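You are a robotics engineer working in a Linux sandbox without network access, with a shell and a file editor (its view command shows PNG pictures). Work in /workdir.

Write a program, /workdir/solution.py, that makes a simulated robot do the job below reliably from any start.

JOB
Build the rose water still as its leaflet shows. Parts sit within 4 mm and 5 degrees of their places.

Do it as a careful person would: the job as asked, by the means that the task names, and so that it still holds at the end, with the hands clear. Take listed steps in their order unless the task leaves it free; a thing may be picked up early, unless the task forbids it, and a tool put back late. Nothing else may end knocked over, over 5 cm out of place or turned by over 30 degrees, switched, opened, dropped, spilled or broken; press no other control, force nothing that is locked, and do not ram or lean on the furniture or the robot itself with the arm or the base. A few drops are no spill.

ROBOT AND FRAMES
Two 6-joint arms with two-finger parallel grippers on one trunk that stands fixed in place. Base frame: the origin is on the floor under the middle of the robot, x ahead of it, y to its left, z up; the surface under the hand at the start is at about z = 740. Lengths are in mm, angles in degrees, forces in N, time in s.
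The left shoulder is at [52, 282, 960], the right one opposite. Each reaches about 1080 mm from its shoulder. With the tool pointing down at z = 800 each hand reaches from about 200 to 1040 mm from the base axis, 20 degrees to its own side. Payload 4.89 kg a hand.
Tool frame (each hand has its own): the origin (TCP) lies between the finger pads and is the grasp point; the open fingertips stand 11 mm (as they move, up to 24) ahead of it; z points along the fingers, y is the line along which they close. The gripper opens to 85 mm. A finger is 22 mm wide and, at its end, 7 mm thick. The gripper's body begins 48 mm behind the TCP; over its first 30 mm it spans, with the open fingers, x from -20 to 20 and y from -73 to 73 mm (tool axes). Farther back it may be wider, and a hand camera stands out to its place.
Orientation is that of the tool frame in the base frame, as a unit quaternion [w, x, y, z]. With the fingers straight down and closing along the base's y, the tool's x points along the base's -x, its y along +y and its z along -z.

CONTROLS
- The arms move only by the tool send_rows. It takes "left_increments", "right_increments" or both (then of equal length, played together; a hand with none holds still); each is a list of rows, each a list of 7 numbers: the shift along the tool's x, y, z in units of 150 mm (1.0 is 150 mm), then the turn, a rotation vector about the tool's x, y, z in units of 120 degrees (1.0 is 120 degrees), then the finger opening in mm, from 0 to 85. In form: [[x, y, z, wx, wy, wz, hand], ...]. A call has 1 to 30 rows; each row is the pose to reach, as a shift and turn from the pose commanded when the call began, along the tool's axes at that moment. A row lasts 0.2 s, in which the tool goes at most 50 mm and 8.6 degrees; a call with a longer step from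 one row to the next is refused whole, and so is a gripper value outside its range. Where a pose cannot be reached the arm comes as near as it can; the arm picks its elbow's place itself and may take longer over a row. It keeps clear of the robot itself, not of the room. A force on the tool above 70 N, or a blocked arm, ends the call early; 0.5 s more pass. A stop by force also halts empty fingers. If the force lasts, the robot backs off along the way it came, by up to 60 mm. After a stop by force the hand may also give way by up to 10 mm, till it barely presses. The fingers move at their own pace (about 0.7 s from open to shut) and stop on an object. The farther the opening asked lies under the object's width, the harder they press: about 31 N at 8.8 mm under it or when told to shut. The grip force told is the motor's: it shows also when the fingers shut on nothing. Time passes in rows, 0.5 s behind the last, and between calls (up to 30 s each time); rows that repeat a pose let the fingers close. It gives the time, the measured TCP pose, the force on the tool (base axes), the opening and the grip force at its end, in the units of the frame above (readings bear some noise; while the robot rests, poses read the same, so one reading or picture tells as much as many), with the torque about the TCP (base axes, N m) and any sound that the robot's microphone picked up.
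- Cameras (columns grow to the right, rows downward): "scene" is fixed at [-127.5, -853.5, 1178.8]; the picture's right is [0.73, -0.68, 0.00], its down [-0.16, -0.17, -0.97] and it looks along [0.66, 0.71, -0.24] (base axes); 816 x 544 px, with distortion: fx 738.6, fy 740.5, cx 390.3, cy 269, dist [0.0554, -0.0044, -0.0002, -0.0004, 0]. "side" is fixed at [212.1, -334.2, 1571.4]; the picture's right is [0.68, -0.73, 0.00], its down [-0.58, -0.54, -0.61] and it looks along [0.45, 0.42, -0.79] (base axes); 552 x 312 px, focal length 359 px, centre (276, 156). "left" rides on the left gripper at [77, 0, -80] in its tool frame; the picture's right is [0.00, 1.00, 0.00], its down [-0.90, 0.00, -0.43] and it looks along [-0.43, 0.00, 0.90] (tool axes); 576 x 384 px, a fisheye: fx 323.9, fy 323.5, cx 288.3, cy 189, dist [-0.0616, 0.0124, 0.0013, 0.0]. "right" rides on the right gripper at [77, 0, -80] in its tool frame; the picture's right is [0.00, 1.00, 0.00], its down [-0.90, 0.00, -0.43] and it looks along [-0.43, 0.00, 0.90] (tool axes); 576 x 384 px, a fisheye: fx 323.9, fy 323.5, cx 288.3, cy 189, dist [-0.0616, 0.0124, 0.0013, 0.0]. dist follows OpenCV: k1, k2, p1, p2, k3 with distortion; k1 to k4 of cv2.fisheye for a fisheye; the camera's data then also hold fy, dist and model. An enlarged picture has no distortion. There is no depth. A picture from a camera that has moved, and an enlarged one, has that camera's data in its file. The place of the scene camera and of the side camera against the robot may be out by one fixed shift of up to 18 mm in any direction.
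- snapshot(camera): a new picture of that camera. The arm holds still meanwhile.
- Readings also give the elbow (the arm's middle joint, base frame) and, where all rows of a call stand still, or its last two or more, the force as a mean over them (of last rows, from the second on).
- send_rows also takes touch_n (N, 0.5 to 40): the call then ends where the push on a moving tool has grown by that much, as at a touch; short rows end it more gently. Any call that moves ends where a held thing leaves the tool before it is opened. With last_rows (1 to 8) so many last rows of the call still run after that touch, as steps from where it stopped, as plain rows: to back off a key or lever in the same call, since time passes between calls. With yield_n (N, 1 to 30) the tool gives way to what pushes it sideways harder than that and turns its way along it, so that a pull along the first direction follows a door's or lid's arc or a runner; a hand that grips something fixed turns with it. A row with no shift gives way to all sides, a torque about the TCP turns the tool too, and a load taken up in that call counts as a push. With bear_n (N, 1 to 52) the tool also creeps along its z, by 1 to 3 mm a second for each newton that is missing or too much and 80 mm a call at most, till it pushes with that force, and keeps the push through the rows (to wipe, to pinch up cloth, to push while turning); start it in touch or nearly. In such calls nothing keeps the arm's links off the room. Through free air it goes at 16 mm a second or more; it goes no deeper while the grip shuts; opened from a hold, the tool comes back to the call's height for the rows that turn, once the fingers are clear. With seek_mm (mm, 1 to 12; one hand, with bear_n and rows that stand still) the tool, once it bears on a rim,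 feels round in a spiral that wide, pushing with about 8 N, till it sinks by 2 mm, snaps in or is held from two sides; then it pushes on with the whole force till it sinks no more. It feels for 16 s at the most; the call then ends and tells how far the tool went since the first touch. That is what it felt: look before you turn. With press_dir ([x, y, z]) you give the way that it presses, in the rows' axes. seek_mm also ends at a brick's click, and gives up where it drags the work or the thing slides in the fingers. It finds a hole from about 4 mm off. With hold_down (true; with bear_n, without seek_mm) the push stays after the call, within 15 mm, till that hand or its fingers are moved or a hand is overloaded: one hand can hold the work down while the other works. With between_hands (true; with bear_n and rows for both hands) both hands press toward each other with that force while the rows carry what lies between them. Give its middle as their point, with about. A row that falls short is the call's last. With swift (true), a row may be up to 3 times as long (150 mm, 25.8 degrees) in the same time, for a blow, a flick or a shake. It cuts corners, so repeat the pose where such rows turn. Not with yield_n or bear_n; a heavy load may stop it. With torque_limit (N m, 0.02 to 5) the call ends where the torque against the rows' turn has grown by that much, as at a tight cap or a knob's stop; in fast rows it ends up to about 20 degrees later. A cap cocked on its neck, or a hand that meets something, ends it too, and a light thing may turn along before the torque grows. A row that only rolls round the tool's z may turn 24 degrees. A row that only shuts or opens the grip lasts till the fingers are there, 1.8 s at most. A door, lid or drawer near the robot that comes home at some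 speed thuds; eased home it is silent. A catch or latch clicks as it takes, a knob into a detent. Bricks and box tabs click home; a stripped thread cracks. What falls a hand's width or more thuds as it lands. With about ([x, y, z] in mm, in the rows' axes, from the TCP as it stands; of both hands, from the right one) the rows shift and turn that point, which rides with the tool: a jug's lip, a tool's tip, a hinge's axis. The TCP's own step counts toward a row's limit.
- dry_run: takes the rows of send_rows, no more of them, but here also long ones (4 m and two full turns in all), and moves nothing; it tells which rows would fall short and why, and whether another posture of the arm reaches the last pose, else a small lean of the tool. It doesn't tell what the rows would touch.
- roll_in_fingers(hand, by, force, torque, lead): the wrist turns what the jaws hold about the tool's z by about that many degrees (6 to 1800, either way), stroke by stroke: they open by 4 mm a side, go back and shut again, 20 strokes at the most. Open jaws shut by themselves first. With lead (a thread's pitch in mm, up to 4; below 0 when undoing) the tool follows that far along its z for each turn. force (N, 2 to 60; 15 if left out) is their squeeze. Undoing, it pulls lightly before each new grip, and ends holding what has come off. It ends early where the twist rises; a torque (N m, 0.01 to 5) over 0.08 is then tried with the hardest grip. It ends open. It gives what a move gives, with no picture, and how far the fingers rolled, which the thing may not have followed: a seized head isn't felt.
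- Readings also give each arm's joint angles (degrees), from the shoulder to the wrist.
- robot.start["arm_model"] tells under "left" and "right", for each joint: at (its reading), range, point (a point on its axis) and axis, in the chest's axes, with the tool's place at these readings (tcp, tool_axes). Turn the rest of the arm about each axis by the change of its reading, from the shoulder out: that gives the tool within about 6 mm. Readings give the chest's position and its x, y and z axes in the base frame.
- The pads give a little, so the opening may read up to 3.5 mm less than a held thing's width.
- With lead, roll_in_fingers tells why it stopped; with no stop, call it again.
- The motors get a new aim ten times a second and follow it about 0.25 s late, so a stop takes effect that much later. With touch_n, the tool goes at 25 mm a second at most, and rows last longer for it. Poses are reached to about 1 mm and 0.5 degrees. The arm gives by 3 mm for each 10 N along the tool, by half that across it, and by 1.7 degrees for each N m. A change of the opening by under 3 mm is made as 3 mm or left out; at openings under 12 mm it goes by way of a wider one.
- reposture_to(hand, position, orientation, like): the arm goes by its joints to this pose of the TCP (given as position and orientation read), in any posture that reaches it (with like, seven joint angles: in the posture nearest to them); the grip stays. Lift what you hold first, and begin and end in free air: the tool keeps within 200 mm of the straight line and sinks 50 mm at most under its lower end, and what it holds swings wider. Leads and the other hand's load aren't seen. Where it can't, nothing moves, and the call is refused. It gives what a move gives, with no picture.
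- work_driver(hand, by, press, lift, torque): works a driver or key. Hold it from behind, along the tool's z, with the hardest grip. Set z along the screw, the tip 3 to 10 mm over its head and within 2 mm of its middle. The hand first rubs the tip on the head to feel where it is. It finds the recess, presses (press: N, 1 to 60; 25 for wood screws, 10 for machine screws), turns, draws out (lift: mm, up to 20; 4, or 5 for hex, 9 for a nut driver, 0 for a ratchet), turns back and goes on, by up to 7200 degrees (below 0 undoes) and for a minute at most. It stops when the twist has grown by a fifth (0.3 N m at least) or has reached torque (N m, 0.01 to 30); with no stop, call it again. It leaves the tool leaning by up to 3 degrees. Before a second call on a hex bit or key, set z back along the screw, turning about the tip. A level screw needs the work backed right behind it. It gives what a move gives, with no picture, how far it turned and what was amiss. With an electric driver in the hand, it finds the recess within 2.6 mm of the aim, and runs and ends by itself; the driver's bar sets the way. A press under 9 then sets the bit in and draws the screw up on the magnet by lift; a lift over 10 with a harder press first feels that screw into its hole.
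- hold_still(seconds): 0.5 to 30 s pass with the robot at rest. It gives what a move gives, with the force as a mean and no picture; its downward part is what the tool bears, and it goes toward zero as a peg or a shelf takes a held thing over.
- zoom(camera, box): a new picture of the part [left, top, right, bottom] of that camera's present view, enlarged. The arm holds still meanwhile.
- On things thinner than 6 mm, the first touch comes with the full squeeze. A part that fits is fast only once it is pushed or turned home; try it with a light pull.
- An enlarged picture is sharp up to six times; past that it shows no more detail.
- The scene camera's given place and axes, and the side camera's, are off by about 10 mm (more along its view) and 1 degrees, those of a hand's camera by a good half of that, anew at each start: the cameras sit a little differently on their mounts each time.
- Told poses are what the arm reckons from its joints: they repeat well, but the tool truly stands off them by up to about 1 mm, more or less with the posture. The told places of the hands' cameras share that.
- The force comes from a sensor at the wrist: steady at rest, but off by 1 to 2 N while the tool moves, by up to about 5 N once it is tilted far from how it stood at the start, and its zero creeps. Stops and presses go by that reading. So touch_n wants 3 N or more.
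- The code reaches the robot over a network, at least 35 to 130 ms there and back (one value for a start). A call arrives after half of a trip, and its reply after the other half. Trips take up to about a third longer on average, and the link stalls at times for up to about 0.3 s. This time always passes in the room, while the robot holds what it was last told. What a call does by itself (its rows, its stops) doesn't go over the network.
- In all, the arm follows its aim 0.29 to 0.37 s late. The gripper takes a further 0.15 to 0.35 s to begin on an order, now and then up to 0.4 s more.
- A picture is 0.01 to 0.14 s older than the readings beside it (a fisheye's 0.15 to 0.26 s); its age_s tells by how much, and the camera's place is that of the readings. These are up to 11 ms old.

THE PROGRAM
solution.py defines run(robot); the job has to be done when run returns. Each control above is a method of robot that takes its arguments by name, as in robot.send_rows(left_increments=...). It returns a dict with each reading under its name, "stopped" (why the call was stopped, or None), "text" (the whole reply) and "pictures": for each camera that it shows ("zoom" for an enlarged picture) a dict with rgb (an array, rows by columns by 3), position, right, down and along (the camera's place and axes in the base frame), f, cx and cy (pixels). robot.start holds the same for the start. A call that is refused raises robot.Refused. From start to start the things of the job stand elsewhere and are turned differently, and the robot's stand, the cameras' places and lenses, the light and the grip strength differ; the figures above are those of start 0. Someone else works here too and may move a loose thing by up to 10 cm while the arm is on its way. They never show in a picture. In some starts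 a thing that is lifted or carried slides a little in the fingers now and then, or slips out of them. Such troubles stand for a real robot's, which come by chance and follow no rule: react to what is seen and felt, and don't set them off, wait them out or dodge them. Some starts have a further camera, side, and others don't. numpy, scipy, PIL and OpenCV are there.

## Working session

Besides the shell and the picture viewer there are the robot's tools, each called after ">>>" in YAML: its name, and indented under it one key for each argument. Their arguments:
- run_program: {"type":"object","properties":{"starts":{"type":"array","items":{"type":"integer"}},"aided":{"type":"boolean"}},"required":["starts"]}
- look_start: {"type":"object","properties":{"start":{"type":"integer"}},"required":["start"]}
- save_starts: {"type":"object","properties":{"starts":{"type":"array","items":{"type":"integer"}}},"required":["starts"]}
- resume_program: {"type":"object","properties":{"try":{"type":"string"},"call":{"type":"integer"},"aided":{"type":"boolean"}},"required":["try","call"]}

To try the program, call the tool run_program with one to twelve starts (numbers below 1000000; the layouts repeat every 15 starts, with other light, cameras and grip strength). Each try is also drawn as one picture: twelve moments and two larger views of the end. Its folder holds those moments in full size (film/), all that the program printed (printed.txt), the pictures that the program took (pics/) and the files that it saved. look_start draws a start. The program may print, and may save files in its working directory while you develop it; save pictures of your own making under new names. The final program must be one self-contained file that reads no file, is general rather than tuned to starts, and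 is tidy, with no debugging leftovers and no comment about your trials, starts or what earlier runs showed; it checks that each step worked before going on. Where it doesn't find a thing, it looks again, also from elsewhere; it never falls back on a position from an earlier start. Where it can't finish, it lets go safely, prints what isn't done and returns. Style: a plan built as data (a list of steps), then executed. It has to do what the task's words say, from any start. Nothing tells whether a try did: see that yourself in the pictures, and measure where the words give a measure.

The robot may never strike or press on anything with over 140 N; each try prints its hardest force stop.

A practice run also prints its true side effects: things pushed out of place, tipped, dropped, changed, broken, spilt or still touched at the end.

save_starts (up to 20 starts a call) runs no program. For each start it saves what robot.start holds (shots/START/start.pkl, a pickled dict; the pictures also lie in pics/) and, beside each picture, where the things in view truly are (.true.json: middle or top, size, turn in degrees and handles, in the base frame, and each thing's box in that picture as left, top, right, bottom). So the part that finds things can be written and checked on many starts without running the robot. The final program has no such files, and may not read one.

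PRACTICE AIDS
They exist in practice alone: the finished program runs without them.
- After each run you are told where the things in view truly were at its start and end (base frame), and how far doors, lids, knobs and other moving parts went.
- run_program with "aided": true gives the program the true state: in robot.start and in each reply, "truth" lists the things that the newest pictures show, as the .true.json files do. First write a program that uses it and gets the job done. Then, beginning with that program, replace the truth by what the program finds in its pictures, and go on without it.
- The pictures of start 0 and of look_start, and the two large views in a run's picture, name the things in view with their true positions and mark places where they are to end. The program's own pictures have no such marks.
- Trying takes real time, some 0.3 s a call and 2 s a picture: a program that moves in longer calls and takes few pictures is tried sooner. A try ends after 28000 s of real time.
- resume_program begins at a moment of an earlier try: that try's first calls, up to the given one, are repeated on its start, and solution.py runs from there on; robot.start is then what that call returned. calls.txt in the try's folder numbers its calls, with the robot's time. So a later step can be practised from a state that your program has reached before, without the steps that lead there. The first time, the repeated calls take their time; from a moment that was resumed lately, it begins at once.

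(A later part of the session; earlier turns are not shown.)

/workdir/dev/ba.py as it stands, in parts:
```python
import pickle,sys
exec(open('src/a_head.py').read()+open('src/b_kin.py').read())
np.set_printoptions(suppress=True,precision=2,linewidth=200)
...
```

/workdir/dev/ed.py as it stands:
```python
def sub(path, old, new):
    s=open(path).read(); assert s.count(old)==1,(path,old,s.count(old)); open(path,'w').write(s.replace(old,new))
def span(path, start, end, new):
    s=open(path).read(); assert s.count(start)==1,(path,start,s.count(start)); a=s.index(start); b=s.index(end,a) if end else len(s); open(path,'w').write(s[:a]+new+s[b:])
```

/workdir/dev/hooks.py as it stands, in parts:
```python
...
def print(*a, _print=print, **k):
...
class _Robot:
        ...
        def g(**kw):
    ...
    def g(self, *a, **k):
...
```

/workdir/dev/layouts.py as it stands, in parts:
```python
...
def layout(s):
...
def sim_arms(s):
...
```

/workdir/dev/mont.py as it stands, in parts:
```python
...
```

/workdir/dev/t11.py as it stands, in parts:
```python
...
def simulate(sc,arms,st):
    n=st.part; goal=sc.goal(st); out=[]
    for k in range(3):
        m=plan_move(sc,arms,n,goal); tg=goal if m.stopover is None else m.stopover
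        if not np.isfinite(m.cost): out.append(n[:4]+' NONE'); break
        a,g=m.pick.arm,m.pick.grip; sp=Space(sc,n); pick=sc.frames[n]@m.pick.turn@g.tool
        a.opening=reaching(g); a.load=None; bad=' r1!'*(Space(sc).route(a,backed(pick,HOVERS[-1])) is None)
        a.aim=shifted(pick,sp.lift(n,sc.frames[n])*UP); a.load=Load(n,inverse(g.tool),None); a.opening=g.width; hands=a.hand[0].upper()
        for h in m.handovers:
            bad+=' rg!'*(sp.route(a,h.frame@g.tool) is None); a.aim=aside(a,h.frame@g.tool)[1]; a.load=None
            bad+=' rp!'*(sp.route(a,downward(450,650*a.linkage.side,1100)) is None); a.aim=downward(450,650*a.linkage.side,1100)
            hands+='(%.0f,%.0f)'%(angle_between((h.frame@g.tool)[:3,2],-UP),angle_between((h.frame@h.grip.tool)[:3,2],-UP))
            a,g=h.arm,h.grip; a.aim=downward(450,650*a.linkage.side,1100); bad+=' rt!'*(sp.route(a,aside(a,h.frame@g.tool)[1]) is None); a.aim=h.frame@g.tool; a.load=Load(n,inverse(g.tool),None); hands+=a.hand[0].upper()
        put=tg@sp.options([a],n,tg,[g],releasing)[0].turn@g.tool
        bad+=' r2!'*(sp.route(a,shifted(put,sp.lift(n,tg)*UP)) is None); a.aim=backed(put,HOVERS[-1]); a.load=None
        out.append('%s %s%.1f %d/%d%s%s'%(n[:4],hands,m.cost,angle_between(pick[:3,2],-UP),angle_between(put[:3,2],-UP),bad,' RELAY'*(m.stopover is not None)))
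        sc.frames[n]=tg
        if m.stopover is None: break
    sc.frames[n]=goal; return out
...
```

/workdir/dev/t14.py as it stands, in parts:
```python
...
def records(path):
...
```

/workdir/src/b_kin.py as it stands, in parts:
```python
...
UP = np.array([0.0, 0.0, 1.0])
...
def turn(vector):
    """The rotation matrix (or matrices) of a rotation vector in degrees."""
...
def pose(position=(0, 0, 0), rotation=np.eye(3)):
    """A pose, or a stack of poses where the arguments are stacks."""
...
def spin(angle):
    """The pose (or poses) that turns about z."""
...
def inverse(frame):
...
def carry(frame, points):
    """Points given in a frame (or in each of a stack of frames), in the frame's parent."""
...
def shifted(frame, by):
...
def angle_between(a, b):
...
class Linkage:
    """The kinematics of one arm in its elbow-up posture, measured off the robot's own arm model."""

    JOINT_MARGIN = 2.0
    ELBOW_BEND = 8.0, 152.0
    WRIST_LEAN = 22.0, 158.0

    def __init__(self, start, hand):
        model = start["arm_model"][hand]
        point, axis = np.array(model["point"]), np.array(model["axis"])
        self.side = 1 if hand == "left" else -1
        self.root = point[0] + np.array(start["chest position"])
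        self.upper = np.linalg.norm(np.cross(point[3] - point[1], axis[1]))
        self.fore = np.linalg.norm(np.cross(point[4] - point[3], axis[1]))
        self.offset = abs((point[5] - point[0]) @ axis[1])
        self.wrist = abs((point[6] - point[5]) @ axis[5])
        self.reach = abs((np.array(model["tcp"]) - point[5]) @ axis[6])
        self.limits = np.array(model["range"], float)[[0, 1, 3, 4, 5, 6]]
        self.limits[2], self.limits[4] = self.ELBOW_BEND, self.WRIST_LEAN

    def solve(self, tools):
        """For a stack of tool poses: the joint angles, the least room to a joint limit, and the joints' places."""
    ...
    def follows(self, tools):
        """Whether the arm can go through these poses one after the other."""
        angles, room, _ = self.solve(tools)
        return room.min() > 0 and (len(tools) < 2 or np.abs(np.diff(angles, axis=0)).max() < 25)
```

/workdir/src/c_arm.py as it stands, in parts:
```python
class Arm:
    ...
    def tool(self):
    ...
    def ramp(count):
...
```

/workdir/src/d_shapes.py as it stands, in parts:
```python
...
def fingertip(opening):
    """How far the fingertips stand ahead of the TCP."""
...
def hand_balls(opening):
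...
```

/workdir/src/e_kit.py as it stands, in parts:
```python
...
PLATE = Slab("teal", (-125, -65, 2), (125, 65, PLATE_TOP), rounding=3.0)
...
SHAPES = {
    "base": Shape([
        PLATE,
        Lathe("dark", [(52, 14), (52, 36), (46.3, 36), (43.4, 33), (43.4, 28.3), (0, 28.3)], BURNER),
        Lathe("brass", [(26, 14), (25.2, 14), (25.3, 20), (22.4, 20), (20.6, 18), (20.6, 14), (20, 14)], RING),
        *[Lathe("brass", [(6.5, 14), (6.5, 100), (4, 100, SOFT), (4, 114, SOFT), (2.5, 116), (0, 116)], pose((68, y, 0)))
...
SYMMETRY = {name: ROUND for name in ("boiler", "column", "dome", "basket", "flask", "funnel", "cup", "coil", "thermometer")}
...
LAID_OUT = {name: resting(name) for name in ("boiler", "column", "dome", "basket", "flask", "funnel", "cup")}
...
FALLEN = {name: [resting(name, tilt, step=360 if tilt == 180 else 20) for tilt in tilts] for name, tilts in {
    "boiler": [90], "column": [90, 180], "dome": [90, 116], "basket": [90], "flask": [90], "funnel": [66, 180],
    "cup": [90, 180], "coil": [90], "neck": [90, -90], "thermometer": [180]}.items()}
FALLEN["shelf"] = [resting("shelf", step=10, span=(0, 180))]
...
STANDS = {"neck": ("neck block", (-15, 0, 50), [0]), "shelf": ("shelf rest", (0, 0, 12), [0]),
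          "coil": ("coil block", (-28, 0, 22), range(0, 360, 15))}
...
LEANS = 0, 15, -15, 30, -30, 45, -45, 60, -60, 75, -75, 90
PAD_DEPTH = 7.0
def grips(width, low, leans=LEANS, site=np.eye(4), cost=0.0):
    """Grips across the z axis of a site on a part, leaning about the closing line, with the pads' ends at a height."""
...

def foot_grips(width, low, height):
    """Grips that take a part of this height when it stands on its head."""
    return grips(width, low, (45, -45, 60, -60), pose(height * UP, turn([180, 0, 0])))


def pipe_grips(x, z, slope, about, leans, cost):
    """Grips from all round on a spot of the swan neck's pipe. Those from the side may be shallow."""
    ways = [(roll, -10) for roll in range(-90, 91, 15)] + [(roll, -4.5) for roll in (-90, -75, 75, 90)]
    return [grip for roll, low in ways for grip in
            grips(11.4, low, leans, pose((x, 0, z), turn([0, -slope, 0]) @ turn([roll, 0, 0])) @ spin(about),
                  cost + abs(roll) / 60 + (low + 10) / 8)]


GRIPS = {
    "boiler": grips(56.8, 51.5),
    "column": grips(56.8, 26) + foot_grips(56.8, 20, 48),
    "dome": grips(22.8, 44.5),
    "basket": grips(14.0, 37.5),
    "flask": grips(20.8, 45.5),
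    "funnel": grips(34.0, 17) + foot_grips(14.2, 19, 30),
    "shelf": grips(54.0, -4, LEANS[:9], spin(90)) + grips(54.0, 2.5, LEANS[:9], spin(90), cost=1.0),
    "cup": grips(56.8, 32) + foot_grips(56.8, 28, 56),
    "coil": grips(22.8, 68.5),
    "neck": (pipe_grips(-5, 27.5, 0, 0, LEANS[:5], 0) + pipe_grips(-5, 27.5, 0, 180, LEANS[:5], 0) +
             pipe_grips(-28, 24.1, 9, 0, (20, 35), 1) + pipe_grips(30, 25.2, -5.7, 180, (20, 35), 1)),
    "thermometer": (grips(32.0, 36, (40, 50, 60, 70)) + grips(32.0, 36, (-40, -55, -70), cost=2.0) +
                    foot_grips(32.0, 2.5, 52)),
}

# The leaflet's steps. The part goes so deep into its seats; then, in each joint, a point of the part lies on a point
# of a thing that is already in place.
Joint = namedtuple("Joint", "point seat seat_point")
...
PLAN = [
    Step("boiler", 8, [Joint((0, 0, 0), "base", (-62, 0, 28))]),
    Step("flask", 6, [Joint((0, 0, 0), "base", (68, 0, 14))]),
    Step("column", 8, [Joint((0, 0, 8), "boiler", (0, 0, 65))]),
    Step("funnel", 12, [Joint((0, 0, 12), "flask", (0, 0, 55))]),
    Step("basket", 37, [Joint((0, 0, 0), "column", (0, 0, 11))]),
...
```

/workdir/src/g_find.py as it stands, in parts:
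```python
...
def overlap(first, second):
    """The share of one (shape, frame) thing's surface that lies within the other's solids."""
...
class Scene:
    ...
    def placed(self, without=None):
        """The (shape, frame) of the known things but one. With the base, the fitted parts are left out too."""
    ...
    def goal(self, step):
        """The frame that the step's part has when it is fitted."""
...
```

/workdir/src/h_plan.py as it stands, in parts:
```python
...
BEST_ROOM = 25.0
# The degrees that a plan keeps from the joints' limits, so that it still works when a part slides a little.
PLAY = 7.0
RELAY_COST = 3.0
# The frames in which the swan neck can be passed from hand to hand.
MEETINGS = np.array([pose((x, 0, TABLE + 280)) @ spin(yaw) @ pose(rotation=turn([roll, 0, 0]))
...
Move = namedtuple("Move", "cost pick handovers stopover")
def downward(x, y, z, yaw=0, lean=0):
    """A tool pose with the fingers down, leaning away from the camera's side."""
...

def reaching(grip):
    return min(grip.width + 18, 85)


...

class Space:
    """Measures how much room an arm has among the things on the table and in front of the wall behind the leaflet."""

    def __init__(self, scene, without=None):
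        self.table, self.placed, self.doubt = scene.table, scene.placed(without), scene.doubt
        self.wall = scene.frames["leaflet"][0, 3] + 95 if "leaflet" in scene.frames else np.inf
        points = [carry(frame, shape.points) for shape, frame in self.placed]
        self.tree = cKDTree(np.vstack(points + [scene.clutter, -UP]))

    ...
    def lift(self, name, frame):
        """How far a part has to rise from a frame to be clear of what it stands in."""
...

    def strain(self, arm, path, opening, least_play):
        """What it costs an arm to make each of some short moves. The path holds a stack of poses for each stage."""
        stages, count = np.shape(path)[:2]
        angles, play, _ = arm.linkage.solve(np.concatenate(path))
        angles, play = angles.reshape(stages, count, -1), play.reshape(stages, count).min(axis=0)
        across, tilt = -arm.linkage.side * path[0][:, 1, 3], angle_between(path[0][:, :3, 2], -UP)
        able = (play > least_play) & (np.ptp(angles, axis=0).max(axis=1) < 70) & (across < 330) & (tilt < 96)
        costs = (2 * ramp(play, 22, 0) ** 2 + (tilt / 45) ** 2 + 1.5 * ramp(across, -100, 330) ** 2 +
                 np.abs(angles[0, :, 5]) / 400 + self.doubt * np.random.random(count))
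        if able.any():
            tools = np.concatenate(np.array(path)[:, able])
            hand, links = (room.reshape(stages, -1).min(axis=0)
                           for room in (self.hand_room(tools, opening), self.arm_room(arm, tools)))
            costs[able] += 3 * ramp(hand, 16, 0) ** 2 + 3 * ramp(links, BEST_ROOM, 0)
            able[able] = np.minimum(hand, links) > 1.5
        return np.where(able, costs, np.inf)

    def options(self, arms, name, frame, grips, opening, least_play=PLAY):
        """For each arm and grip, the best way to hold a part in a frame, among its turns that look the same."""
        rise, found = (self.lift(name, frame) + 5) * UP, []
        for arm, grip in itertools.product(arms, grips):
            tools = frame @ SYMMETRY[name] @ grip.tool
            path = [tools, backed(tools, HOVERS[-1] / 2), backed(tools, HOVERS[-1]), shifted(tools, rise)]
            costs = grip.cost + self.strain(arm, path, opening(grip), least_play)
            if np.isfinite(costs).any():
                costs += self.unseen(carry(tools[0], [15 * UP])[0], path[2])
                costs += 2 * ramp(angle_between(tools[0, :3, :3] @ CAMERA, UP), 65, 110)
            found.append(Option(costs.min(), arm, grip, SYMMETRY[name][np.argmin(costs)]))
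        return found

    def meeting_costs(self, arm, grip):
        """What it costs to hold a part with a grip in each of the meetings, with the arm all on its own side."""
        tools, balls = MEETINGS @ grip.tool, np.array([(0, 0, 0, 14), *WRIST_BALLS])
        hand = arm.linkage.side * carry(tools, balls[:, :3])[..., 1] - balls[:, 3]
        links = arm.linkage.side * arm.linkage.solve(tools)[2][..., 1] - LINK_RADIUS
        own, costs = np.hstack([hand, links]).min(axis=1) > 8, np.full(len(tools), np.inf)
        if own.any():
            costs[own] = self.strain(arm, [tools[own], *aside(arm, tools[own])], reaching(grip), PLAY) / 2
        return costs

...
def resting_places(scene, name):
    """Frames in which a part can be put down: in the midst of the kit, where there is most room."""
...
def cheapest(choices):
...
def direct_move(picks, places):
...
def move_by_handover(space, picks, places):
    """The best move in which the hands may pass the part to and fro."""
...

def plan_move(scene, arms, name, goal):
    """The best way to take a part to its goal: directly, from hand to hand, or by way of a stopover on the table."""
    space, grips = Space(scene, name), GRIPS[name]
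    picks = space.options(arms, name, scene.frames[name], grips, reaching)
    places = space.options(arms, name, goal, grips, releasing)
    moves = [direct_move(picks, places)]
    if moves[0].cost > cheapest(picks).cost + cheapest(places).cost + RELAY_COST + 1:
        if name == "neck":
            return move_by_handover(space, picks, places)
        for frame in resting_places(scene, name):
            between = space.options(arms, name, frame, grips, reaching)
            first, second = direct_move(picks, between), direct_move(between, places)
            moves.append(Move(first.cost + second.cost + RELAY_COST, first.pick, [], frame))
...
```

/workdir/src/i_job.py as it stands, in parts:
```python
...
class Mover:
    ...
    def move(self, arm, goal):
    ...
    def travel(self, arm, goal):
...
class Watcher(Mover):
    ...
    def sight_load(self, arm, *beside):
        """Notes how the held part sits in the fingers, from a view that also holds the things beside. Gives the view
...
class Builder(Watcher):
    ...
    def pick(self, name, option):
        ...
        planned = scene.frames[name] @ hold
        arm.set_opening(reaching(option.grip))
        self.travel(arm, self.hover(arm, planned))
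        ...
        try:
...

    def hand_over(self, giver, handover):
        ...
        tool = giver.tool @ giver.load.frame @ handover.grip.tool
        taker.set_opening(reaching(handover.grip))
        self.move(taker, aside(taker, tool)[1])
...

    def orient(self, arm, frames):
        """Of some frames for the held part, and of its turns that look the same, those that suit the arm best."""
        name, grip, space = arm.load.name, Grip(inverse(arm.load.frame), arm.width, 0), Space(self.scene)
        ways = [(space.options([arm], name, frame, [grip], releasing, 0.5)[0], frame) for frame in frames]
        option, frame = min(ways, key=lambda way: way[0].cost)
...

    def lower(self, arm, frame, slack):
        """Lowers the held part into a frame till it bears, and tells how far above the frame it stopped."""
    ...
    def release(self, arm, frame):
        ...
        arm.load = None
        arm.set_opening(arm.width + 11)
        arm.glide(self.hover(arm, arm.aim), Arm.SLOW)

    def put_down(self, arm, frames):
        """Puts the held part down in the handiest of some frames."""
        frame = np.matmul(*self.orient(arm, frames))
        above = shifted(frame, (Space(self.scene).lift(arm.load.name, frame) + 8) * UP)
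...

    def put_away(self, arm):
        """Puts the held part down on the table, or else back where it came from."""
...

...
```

View /workdir/runs/016_start5/film.png

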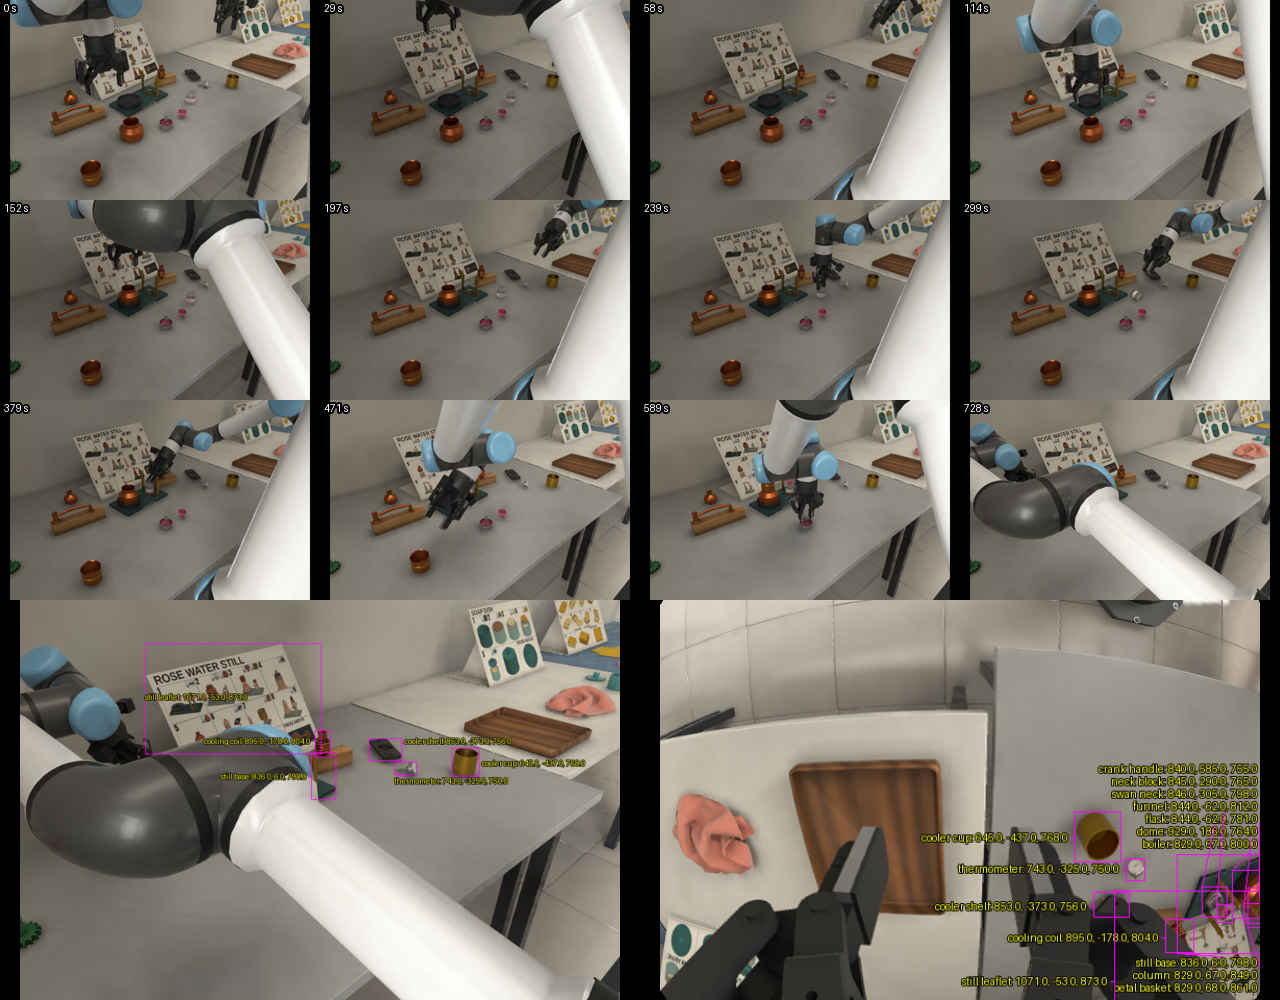

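```bash
cd /workdir && python3 - <<'E'
exec(open('dev/ed.py').read())
sub('src/b_kin.py','''        """Whether the arm can go through these poses one after the other."""
        angles, room, _ = self.solve(tools)
        return room.min() > 0 and (len(tools) < 2 or np.abs(np.diff(angles, axis=0)).max() < 25)
''','''        """Whether the arm, standing at the first of these poses, can go through the others one after the other."""
        angles, room, _ = self.solve(tools)
        return room[1:].min() > min(room[0], 0) and np.abs(np.diff(angles, axis=0)).max() < 25
''')
sub('src/b_kin.py','''    ELBOW_BEND = 8.0, 152.0
''','''    SHOULDER_LIFT = -45.0, 112.0
    ELBOW_BEND = 8.0, 152.0
''')
sub('src/b_kin.py','self.limits[2], self.limits[4] = self.ELBOW_BEND, self.WRIST_LEAN','self.limits[[1, 2, 4]] = self.SHOULDER_LIFT, self.ELBOW_BEND, self.WRIST_LEAN')
sub('src/e_kit.py','"thermometer": [180]}','"thermometer": [90, 180]}')
E
cat dev/leaf.json; cat > dev/t23.py <<'E'
exec(open('dev/t11.py').read())
def case(seed,name=None,k=None):
    rng=np.random.default_rng(seed); s=int(rng.integers(15)); sc=layout(s); arms=sim_arms(s); sc.laid_out=dict(sc.frames)
    for a in arms: a.aim=downward(450,650*a.linkage.side,1100)
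    for st in PLAN:
        if st.part==name: break
        sc.frames[st.part]=sc.goal(st); sc.fitted.append(st.part)
    if name not in sc.frames: return None
    src=sc.frames.pop(name); goal=sc.goal(st); sh=SHAPES[name]
    rest=([LAID_OUT[name]]*(name not in STANDS)+FALLEN[name])[k]
    for _ in range(50):
        p=src[:2,3]+rng.uniform(0,.7)*(goal-src)[:2,3]+rng.normal(size=2)*55
        f=pose([*p,740])@spin(rng.uniform(0,360))@pose(-carry(rest.frame,[sh.middle])[0]*[1,1,0])@rest.frame
        P=carry(inverse(sc.frames['base'])@f,sh.points)
        if np.all(np.abs(P[:,:2].mean(0))<PLATE.half[:2]-15): f=shifted(f,14*UP)
        sp=Space(sc); pts=carry(f,sh.points)
        if sp.tree.query(pts[pts[:,2]>pts[:,2].min()+3])[0].min()>2.5 and pts[:,0].max()<sp.wall and all(overlap((sh,f),o)<0.02 for o in sc.placed()): break
    sc.frames[name]=f
    return s,sc,arms,st
if 't23' in sys.argv[0]:
  N=int(sys.argv[1])
  for name in sys.argv[2:]:
    name,*ks=name.split(':')
    for k in (map(int,ks) if ks else range((name not in STANDS)+len(FALLEN[name]))):
        bad=[]; n=0; t0=time.time(); costs=[]; relay=0
        for seed in range(N):
            c=case(seed,name,k)
            if c is None: continue
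            s,sc,arms,st=c; f=sc.frames[name]; n+=1
            out=' | '.join(simulate(sc,arms,st)); relay+='RELAY' in out or '(' in out
            if 'NONE' in out or '!' in out or out.endswith('RELAY'): bad.append('%d@%d,%d%s'%(seed,*f[:2,3],'' if 'NONE' in out else '!'))
        print(name,k,'tilt %.0f'%angle_between(f[:3,2],UP),'bad %d/%d'%(len(bad),n),'relay',relay,'%.1fs'%((time.time()-t0)/n),' '.join(bad[:8]),flush=True)
E
(timeout 570 python3 dev/t23.py 16 boiler flask column basket shelf thermometer > /tmp/a.txt &  timeout 570 python3 dev/t23.py 16 funnel dome cup coil neck > /tmp/b.txt; wait); cat /tmp/a.txt /tmp/b.txt
```

```text
{"6": [1054, -17, -87.2], "13": [1017, 36, -88.6], "0": [1046, 121, -91.6], "4": [1105, 37, -93.1], "5": [1069, -53, -82.3], "8": [1051, 103, -88.5], "10": [1155, 68, -87.3], "9": [1028, 46, -90.5], "12": [1098, 86, -93.6], "7": [1146, 134, -92.5], "3": [1139, 98, -83.6], "11": [1105, 112, -95.8], "2": [1042, 53, -87.3]}boiler 0 tilt 0 bad 0/16 relay 0 2.7s 
boiler 1 tilt 90 bad 0/16 relay 2 3.1s 
flask 0 tilt 0 bad 0/16 relay 0 2.0s 
flask 1 tilt 90 bad 1/16 relay 5 3.6s 7@821,107!
column 0 tilt 0 bad 0/16 relay 0 1.8s 
column 1 tilt 90 bad 1/16 relay 0 2.6s 12@917,429
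column 2 tilt 180 bad 1/16 relay 15 6.7s 12@921,452
basket 0 tilt 0 bad 0/16 relay 0 1.9s 
basket 1 tilt 90 bad 0/16 relay 0 2.3s 
shelf 0 tilt 0 bad 1/16 relay 0 0.6s 4@601,-24
thermometer 0 tilt 71 bad 1/16 relay 0 0.8s 13@675,-40
thermometer 1 tilt 90 bad 1/16 relay 0 2.2s 13@676,-41
funnel 0 tilt 0 bad 0/16 relay 0 1.6s 
funnel 1 tilt 66 bad 0/16 relay 0 2.2s 
funnel 2 tilt 180 bad 16/16 relay 0 8.0s 0@730,-16 1@715,203 2@676,-155 3@713,-54 4@959,-237 5@860,-350 6@843,-25 7@751,-126
dome 0 tilt 0 bad 0/16 relay 0 1.7s 
dome 1 tilt 90 bad 2/16 relay 0 2.6s 1@1079,439 12@744,306
dome 2 tilt 116 bad 5/16 relay 0 6.4s 1@1081,440 8@760,100 11@754,140 13@840,206 15@877,229
cup 0 tilt 0 bad 0/16 relay 1 3.4s 
cup 1 tilt 90 bad 1/16 relay 2 5.1s 7@973,-181
```

```bash
cd /workdir && cat > dev/t24.py <<'E'
exec(open('dev/t23.py').read())
for a in sys.argv[1:]:
    name,k,seed=a.split(':'); s,sc,arms,st=case(int(seed),name,int(k)); f=sc.frames[name]; sp=Space(sc,name)
    pts=carry(f,SHAPES[name].points); near=sorted((cKDTree(carry(g,SHAPES[n].points)).query(pts)[0].min().round(),n) for n,g in sc.frames.items() if n!=name)[:2]
    res=[]
    for op,pl in ((reaching,PLAY),(reaching,.5),(lambda g:g.width+8,.5)):
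        res.append(sum(np.isfinite(o.cost) for o in sp.options(arms,name,f,GRIPS[name],op,pl)))
    print(a,'layout',s,f[:3,3].round(),'axis',f[:3,2],'near',[(float(d),n) for d,n in near],'wall %.0f'%(sp.wall-pts[:,0].max()),'picks',*res,'places',sum(np.isfinite(o.cost) for o in sp.options(arms,name,sc.goal(st),GRIPS[name],releasing)),simulate(sc,arms,st))
E
(python3 dev/t24.py flask:1:7 column:1:12 shelf:0:4 thermometer:0:13 funnel:2:0 cup:1:7 > /tmp/a.txt &  python3 dev/t24.py dome:1:1 dome:1:12 dome:2:8 dome:2:11 dome:2:13 dome:2:15 > /tmp/b.txt; wait); cat /tmp/a.txt /tmp/b.txt
```

```text
flask:1:7 layout 14 [822. 108. 760.] axis [-0.96 -0.29  0.  ] near [(18.0, 'base'), (28.0, 'dome')] wall inf picks 8 10 10 places 14 ['flas R9.1 33/59 r2!']
column:1:12 layout 9 [917. 429. 768.] axis [0.2  0.98 0.  ] near [(4.0, 'neck block'), (28.0, 'neck')] wall 169 picks 0 0 0 places 19 ['colu NONE']
shelf:0:4 layout 10 [602. -24. 740.] axis [0. 0. 1.] near [(3.0, 'base'), (54.0, 'flask')] wall 610 picks 0 0 14 places 28 ['shel NONE']
thermometer:0:13 layout 13 [676. -41. 741.] axis [-0.11  0.94  0.33] near [(3.0, 'base'), (51.0, 'flask')] wall 425 picks 0 0 0 places 14 ['ther NONE']
funnel:2:0 layout 12 [730. -16. 770.] axis [-0. -0. -1.] near [(49.0, 'base'), (96.0, 'flask')] wall 446 picks 6 6 6 places 17 ['funn NONE']
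cup:1:7 layout 14 [ 973. -181.  768.] axis [1.   0.03 0.  ] near [(52.0, 'coil block'), (56.0, 'coil')] wall inf picks 0 0 0 places 18 ['cup NONE']
dome:1:1 layout 7 [1079.  439.  769.] axis [0.88 0.48 0.  ] near [(72.0, 'leaflet'), (91.0, 'neck block')] wall 106 picks 0 0 0 places 19 ['dome NONE']
dome:1:12 layout 9 [744. 306. 769.] axis [ 0.62 -0.78  0.  ] near [(3.0, 'base'), (12.0, 'boiler')] wall 335 picks 0 0 0 places 21 ['dome NONE']
dome:2:8 layout 10 [761. 101. 777.] axis [-0.66 -0.61 -0.44] near [(25.0, 'base'), (72.0, 'boiler')] wall 471 picks 0 0 0 places 22 ['dome NONE']
dome:2:11 layout 2 [754. 141. 777.] axis [ 0.72 -0.54 -0.44] near [(58.0, 'neck block'), (99.0, 'neck')] wall 334 picks 0 0 0 places 22 ['dome NONE']
dome:2:13 layout 13 [841. 207. 777.] axis [ 0.42 -0.8  -0.44] near [(3.0, 'base'), (28.0, 'boiler')] wall 235 picks 0 0 0 places 23 ['dome NONE']
dome:2:15 layout 13 [877. 230. 777.] axis [ 0.24  0.87 -0.44] near [(14.0, 'leaflet'), (26.0, 'neck block')] wall 201 picks 0 0 0 places 23 ['dome NONE']
```

```bash
cd /workdir && python3 dev/stats.py 016 | cut -c1-100 | awk '{print}' | grep -v "inspect" | sort -t p -k3 | awk '{printf "%s\n", $0}' | cut -c1-75 | head -50; for s in 0 1 2 3 4 5 6 7; do awk '/LOCATE /{best=0} /inspect/{for(i=1;i<=NF;i++) if($i=="sup"){n=split($(i+1),a,"/"); for(j=1;j<=n;j++) if(a[j]~/\*/){v=a[j]+0; if(v>best){second=best;best=v} else if(v>second) second=v}}} /LOCATED/{for(i=1;i<=NF;i++) if($i=="LOCATED") printf "%s %.2f/%.2f t%s; ", $(i+1), best, second, $NF; second=0}' runs/016_start$s/log.txt | cut -c1-330; echo; done; grep -B8 -A8 "askew" runs/016_start4/log.txt | cut -c1-160
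```

```text
sight_fittedbasket  n  6 sup 0.75 0.81 0.83 0.85 med 0.84 cnt>=107 | dxy ma
sight_fittedboiler  n  7 sup 0.79 0.79 0.80 0.82 med 0.82 cnt>=285 | dxy ma
sight_fittedcoil    n  4 sup 0.83 0.84 0.84 0.86 med 0.84 cnt>=106 | dxy ma
sight_fittedcolumn  n  7 sup 0.62 0.62 0.64 0.65 med 0.65 cnt>=211 | dxy ma
sight_fitteddome    n  4 sup 0.70 0.71 0.72 0.72 med 0.71 cnt>= 77 | dxy ma
sight_fittedflask   n  7 sup 0.57 0.61 0.61 0.61 med 0.61 cnt>=248 | dxy ma
sight_fittedfunnel  n  6 sup 0.76 0.77 0.77 0.78 med 0.78 cnt>=115 | dxy ma
sight_fittedneck    n  7 sup 0.31 0.36 0.38 0.53 med 0.53 cnt>=148 | dxy ma
sight_fittedshelf   n  4 sup 0.65 0.67 0.68 0.72 med 0.68 cnt>=139 | dxy ma
sight_fittedthermo  n  3 sup 0.66 0.73 0.74 med 0.73 cnt>=107 | dxy max 2.4
sight_load  basket  n  6 sup 0.72 0.72 0.76 0.77 med 0.77 cnt>=124 | dxy ma
sight_load  boiler  n  7 sup 0.66 0.67 0.71 0.71 med 0.71 cnt>=271 | dxy ma
sight_load  coil    n  4 sup 0.76 0.77 0.77 0.79 med 0.77 cnt>= 88 | dxy ma
sight_load  column  n  7 sup 0.57 0.59 0.59 0.59 med 0.59 cnt>=206 | dxy ma
sight_load  dome    n  6 sup 0.67 0.71 0.76 0.76 med 0.76 cnt>=109 | dxy ma
sight_load  flask   n  7 sup 0.54 0.57 0.60 0.61 med 0.61 cnt>=127 | dxy ma
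sight_load  funnel  n  8 sup 0.09 0.12 0.64 0.65 med 0.65 cnt>= 97 | dxy ma
sight_load  neck    n  5 sup 0.56 0.58 0.60 0.63 med 0.60 cnt>=128 | dxy ma
sight_load  shelf   n  4 sup 0.66 0.68 0.72 0.73 med 0.70 cnt>=138 | dxy ma
sight_load  thermo  n  3 sup 0.57 0.62 0.65 med 0.62 cnt>=125 | dxy max 1.1
sight_seats base    n 59 sup 0.39 0.40 0.42 0.43 med 0.53 cnt>=137 | dxy ma
sight_seats boiler  n  7 sup 0.67 0.70 0.71 0.73 med 0.73 cnt>=225 | dxy ma
sight_seats coil    n  5 sup 0.39 0.51 0.54 0.61 med 0.54 cnt>= 94 | dxy ma
sight_seats column  n 12 sup 0.53 0.53 0.56 0.58 med 0.69 cnt>=105 | dxy ma
sight_seats dome    n  5 sup 0.52 0.53 0.55 0.56 med 0.55 cnt>=146 | dxy ma
sight_seats flask   n  6 sup 0.54 0.55 0.56 0.56 med 0.56 cnt>=222 | dxy ma
sight_seats neck    n  3 sup 0.65 0.67 0.72 med 0.67 cnt>=118 | dxy max 0.4
sight_seats shelf   n  4 sup 0.58 0.59 0.64 0.64 med 0.61 cnt>=122 | dxy ma
sight_part  cup     n  8 sup 0.70 0.72 0.74 0.74 med 0.76 cnt>=170 | dxy ma
sight_part  flask   n 22 sup 0.00 0.02 0.54 0.55 med 0.59 cnt>=232 | dxy ma
sight_part  funnel  n 18 sup 0.01 0.69 0.70 0.73 med 0.74 cnt>=116 | dxy ma
sight_part  thermo  n  8 sup 0.58 0.59 0.59 0.63 med 0.65 cnt>=137 | dxy ma
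sight_part  neck    n 10 sup 0.58 0.59 0.60 0.60 med 0.61 cnt>=176 | dxy ma
sight_part  column  n 16 sup 0.58 0.60 0.60 0.61 med 0.63 cnt>=211 | dxy ma
sight_part  basket  n 14 sup 0.62 0.67 0.69 0.71 med 0.72 cnt>=145 | dxy ma
sight_part  dome    n 14 sup 0.65 0.66 0.67 0.67 med 0.70 cnt>=116 | dxy ma
sight_part  boiler  n 20 sup 0.69 0.70 0.71 0.71 med 0.75 cnt>=284 | dxy ma
sight_part  shelf   n  8 sup 0.72 0.75 0.75 0.76 med 0.76 cnt>=148 | dxy ma
sight_seats cup     n  4 sup 0.74 0.76 0.78 0.80 med 0.77 cnt>=120 | dxy ma
sight_part  coil    n  8 sup 0.76 0.76 0.76 0.77 med 0.78 cnt>=106 | dxy ma
sight_load  cup     n  4 sup 0.79 0.82 0.83 0.85 med 0.82 cnt>=164 | dxy ma
sight_fittedcup     n  4 sup 0.80 0.81 0.81 0.83 med 0.81 cnt>=170 | dxy ma
funnel 0.72/0.28 t0; neck 0.53/0.00 t7; 

flask 0.52/0.14 t0; 


flask 0.44/0.30 t90; funnel 0.57/0.18 t16; funnel 0.62/0.00 t16; funnel 0.63/0.00 t16; funnel 0.61/0.00 t16; funnel 0.68/0.00 t16; funnel 0.69/0.00 t16; funnel 0.70/0.00 t16; funnel 0.66/0.00 t16; 

boiler 0.55/0.18 t0; dome 0.64/0.27 t118; thermometer 0.40/0.20 t90; thermometer 0.44/0.00 t90; 

flask 0.57/0.16 t0; flask 0.43/0.16 t90; column 0.63/0.35 t0; basket 0.76/0.01 t0; 


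boiler 0.65/0.10 t0; dome 0.63/0.33 t118; dome 0.63/0.00 t118; dome 0.60/0.00 t118; dome 0.60/0.00 t118; dome 0.59/0.00 t118; dome 0.61/0.00 t118; dome 0.62/0.00 t118; dome 0.61/0.00 t118; 

[ 340] PICK funnel right cost 0.0 tilt 0 call 147 real 367
[ 355]    fit026 sight_part  funnel sup 0.76*/0.77 n116 d[-1.1  0.7  0.7] a0.0 err [ 0.7 -0.3  0.3] tilt 0
[ 364]    fit027 sight_part  funnel sup 0.78*/0.78 n120 d[-0.3  0.5  0.4] a0.0 err [0.3 0.2 0.1] tilt 0
[ 369]    held width 33.6 force [ 0.4  0.3 -0.7]
[ 375]    fit028 sight_load  funnel sup 0.09*/0.11/0.13/0.14 n98 d[0.3 0.3 0.2] a0.1 err [ -2.3  -3.3 -41.7] tilt 0
[ 375] PUT DOWN call 161
[ 382]    fit029 sight_load  funnel sup 0.12*/0.11/0.10/0.10 n97 d[0.6 0.3 0.4] a0.1 err [ -3.5  -0.4 -41.6] tilt 1
[ 387]    lower: -10.1 above, force [0.8 0.3 0.3] call 165
[ 393] >>> Setback: the funnel sits askew in the fingers.
[ 393] PICK funnel right cost 0.0 tilt 0 call 167 real 408
[ 399]    fit030 sight_part  funnel sup 0.18/0.76* n116 d[ 5.5 -3.6  0.8] a0.0 err [-0.3 -0.2  0.5] tilt 0
[ 409]    fit031 sight_part  funnel sup 0.78*/0.78 n119 d[-0.1 -0.   0.6] a0.0 err [-0.4 -0.2  0.3] tilt 0
[ 415]    held width 33.6 force [ 0.5 -0.1 -0.7]
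[ 421]    fit032 sight_load  funnel sup 0.70*/0.72/0.72/0.72 n108 d[-0.2 -0.4  0.4] a0.2 err [ 0.5 -0.1  0. ] tilt 0
[ 421]    fit033 sight_seats base   sup 0.43*/0.44 n443 d[0.  0.4 0.1] a0.4 err [ 0.2 -0.6  0.7] tilt 0
[ 421]    fit034 sight_seats flask  sup 0.56* n227 d[0.3 0.1 0.6] a0.0 err [-0.2 -0.  -0.2] tilt 0
[ 428]    lower: 0.4 above, force [0.7 0.  0.3] call 184
```

```bash
cd /workdir && rm -f pics/m1.png; python3 dev/mont.py 3 0.6 runs/016_start4/fit027* runs/016_start4/fit028* runs/016_start4/fit029* ; python3 - <<'E'
exec(open('dev/t14.py').read())
for r in records('runs/016_start4/log.pkl'):
    if r.get('n') in (27,28,29): print(r['n'],r['views'][0]['width'],r['views'][0]['tool'][:3,3],{k:v for k,v in r['truth'].items() if k in('centre','tilt','yaw')})
E
sed -n 156,163p runs/016_start4/calls.txt
```

```text
27 51.6 [ 771.  -198.   780.7] {'centre': [770.0, -198.0, 755.0], 'yaw': 157.0, 'tilt': 0}
28 30.0 [695.2  49.4 882.5] {'centre': [698.0, 53.0, 899.0], 'yaw': -151.0, 'tilt': 21}
29 30.0 [ 598.1 -150.6  806.4] {'centre': [602.0, -150.0, 823.0], 'yaw': 179.0, 'tilt': 20}
156 364.1 s zoom
157 366.4 s send_rows
158 368.6 s send_rows
159 373.7 s send_rows
160 375.0 s hold_still
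161 375.2 s zoom
162 380.3 s send_rows
163 381.6 s hold_still
```

View /workdir/pics/m1.png

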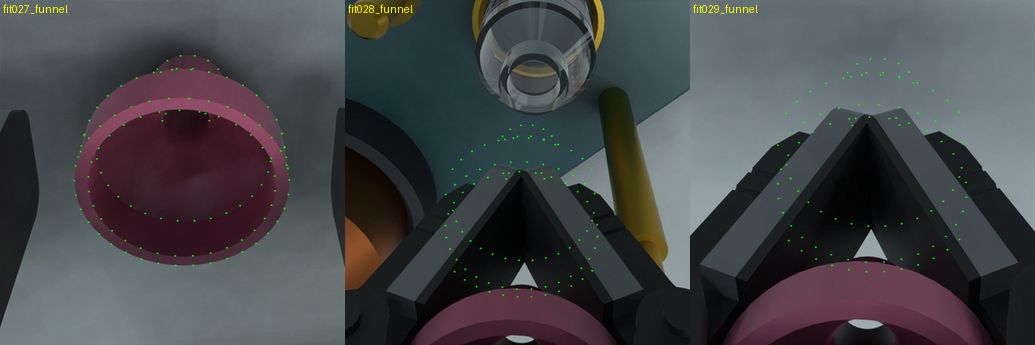

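```bash
cd /workdir && python3 - <<'E'
exec(open('dev/ed.py').read())
# ---- grips
span('src/e_kit.py','def foot_grips(','def pipe_grips','''def foot_grips(width, low, height):
    """Grips from the side of a part's foot, for a part of this height that has fallen."""
    return grips(width, low, (45, -45, 60, -60, 75, -75), pose(height * UP, turn([180, 0, 0])))


def end_grips(length):
    """Grips on both ends of a part that lies too close to something to be taken by its sides."""
    return [grips(length, -PAD_DEPTH, [0], pose(length / 2 * UP, turn([about, 0, 0])), 3)[0] for about in (90, -90)]


''')
span('src/e_kit.py','GRIPS = {','# The leaflet','''GRIPS = {
    "boiler": grips(56.8, 51.5) + end_grips(65),
    "column": grips(56.8, 26) + foot_grips(56.8, 20, 48) + end_grips(48),
    "dome": grips(22.8, 44.5) + grips(58.0, 10, cost=3) + foot_grips(58.0, 32, 58),
    "basket": grips(14.0, 37.5) + grips(49.2, 3, cost=3) + foot_grips(49.2, 27, 50),
    "flask": grips(20.8, 45.5) + grips(40.0, 14, cost=3) + foot_grips(40.0, 24, 55) + end_grips(55),
    "funnel": grips(34.0, 17) + foot_grips(14.2, 19, 30) + foot_grips(34.0, 0, 30),
    "shelf": [grip for low, y, cost in [(-4, 0, 0), (2.5, 0, 1), (2.5, 30, 4), (2.5, -30, 4)]
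              for grip in grips(54.0, low, LEANS[:9], pose((0, y, 0)) @ spin(90), cost)],
    "cup": grips(56.8, 32) + foot_grips(56.8, 28, 56) + end_grips(56),
    "coil": grips(22.8, 68.5) + grips(39.0, 35, cost=3) + foot_grips(39.0, 30, 84),
    "neck": (pipe_grips(-5, 27.5, 0, 0, LEANS[:5], 0) + pipe_grips(-5, 27.5, 0, 180, LEANS[:5], 0) +
             pipe_grips(-28, 24.1, 9, 0, (20, 35), 1) + pipe_grips(30, 25.2, -5.7, 180, (20, 35), 1)),
    "thermometer": (grips(32.0, 36, (40, 50, 60, 70)) + grips(32.0, 36, (-40, -55, -70, 80, 90), cost=2) +
                    foot_grips(32.0, 2.5, 52) + grips(5.0, 11, (70, -70, 90, -90), cost=4)),
}

''')
# ---- planning
span('src/h_plan.py','def reaching(grip)','class Space','')
sub('src/h_plan.py','''# The degrees that a plan keeps from the joints' limits, so that it still works when a part slides a little.
PLAY = 7.0
RELAY_COST = 3.0
''','''# How much wider than a part the fingers open, and how far above the table they may let go of it.
FINGER_GAP, DROP = 11.0, 6.0
# The degrees that a plan should keep from the joints' limits, so that it still works when a part slides a little.
PLAY = 7.0
RELAY_COST = 3.0
''')
sub('src/h_plan.py','def strain(self, arm, path, opening, least_play):','def strain(self, arm, path, grip):')
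sub('src/h_plan.py','''able = (play > least_play) &''','''able = (play > 0.5) &''')
sub('src/h_plan.py','''        costs = (2 * ramp(play, 22, 0) ** 2 + (tilt / 45) ** 2 + 1.5 * ramp(across, -100, 330) ** 2 +
                 np.abs(angles[0, :, 5]) / 400 + self.doubt * np.random.random(count))
        if able.any():
            tools = np.concatenate(np.array(path)[:, able])
''','''        costs = (2 * ramp(play, 22, 0) ** 2 + 8 * ramp(play, PLAY, 0) + 1.5 * ramp(across, -100, 330) ** 2 +
                 (tilt / 45) ** 2 + np.abs(angles[0, :, 5]) / 400 + self.doubt * np.random.random(count))
        if able.any():
            tools, opening = np.concatenate(np.array(path)[:, able]), grip.width + FINGER_GAP
''')
span('src/h_plan.py','    def options(','            tools = frame @ SYMMETRY','''    def options(self, name, frame, holds):
        """For each arm and grip, the best way to hold a part in a frame, among its turns that look the same."""
        rise, found = (self.lift(name, frame) + 5) * UP, []
        for arm, grip in holds:
''')
sub('src/h_plan.py','self.strain(arm, path, opening(grip), least_play)','self.strain(arm, path, grip)')
sub('src/h_plan.py','reaching(grip), PLAY) / 2','grip) / 2')
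span('src/h_plan.py','def plan_move(',None,'''def move_by_stopover(space, name, frame, picks, places):
    """The best move in which the part is put down in a frame and taken anew."""
    picks, places = ([option for option in options if np.isfinite(option.cost)] for options in (picks, places))
    puts = space.options(name, shifted(frame, DROP * UP), [(pick.arm, pick.grip) for pick in picks])
    takes = space.options(name, frame, [(place.arm, place.grip) for place in places])
    first, second = direct_move(picks, puts), direct_move(takes, places)
    return Move(first.cost + second.cost + RELAY_COST, first.pick, [], frame)


def plan_move(scene, arms, name, goal):
    """The best way to take a part to its goal: directly, from hand to hand, or by way of a stopover on the table."""
    space, holds = Space(scene, name), list(itertools.product(arms, GRIPS[name]))
    picks, places = space.options(name, scene.frames[name], holds), space.options(name, goal, holds)
    direct = direct_move(picks, places)
    if direct.cost <= cheapest(picks).cost + cheapest(places).cost + RELAY_COST + 1:
        return direct
    if name == "neck":
        return move_by_handover(space, picks, places)
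    return cheapest([direct, *(move_by_stopover(space, name, frame, picks, places)
                               for frame in resting_places(scene, name))])
''')
# ---- job
s=open('src/i_job.py').read()
s=s.replace('reaching(option.grip)','option.grip.width + FINGER_GAP').replace('reaching(handover.grip)','handover.grip.width + 2 * FINGER_GAP').replace('arm.width + 11','arm.width + FINGER_GAP')
open('src/i_job.py','w').write(s)
sub('src/i_job.py','space.options([arm], name, frame, [grip], releasing, 0.5)','space.options(name, frame, [(arm, grip)])')
span('src/i_job.py','        frame = np.matmul(*self.orient(arm, frames))','    def put_away','''        frame = np.matmul(*self.orient(arm, shifted(np.array(frames), DROP * UP)))
        above = shifted(frame, (Space(self.scene).lift(arm.load.name, frame) + 8) * UP)
        self.travel(arm, above @ inverse(arm.load.frame))
        self.sight_load(arm)
        self.move(arm, above @ inverse(arm.load.frame))
        self.lower(arm, frame, DROP + 10)
        self.release(arm, shifted(frame, -DROP * UP))

''')
sub('dev/t11.py',"a.opening=reaching(g)","a.opening=g.width+FINGER_GAP")
sub('dev/t11.py',"tg=goal if m.stopover is None else m.stopover","tg=goal if m.stopover is None else shifted(m.stopover,DROP*UP)")
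sub('dev/t11.py',"sp.options([a],n,tg,[g],releasing)","sp.options(n,tg,[(a,g)])")
sub('dev/t11.py',"        sc.frames[n]=tg\n","        sc.frames[n]=tg if m.stopover is None else m.stopover\n")
sub('dev/t11.py',"'%s %s%.1f %d/%d%s%s'%(n[:4],","'%s%.0f %s%.1f %d/%d%s%s'%(n[:4],g.width,")
E
cat > dev/t25.py <<'E'
exec(open('dev/common.py').read())
for n,gs in GRIPS.items():
    T=cKDTree(SHAPES[n].points); out=[]
    for g in gs:
        b=hand_balls(round(g.width+4)); d=T.query(carry(g.tool,b[:,:3]))[0]-b[:,3]
        loc=carry(inverse(g.tool),SHAPES[n].points); tip=fingertip(g.width)
        on=(abs(loc[:,0])<11)&(loc[:,2]<tip)&(loc[:,2]>tip-37)
        w=np.ptp(loc[on,1]) if on.any() else 0
        if d.min()<0.8 or abs(w-g.width)>1.2: out.append('w%.0f/%.0f l%.0f gap %.1f'%(g.width,w,angle_between(g.tool[:3,2],-UP),d.min()))
    print(n,len(gs),out[:14])
E
python3 dev/t25.py
```

```text
boiler 14 []
column 20 []
dome 30 []
basket 30 []
flask 32 []
funnel 24 ['w14/19 l135 gap 1.6', 'w14/20 l135 gap 1.3', 'w14/20 l120 gap 1.2', 'w14/20 l120 gap 1.5', 'w14/19 l105 gap 1.4']
shelf 36 []
cup 20 []
coil 30 []
neck 238 ['w11/13 l90 gap 1.0', 'w11/13 l90 gap 1.0', 'w11/13 l90 gap 1.2', 'w11/13 l90 gap 0.8', 'w11/13 l90 gap 1.0', 'w11/13 l75 gap 1.0', 'w11/13 l76 gap 1.1', 'w11/13 l76 gap 1.5', 'w11/13 l77 gap 1.2', 'w11/13 l77 gap 0.9', 'w11/13 l61 gap 1.2', 'w11/13 l61 gap 1.2', 'w11/13 l64 gap 1.2', 'w11/13 l64 gap 1.1']
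thermometer 19 []
```

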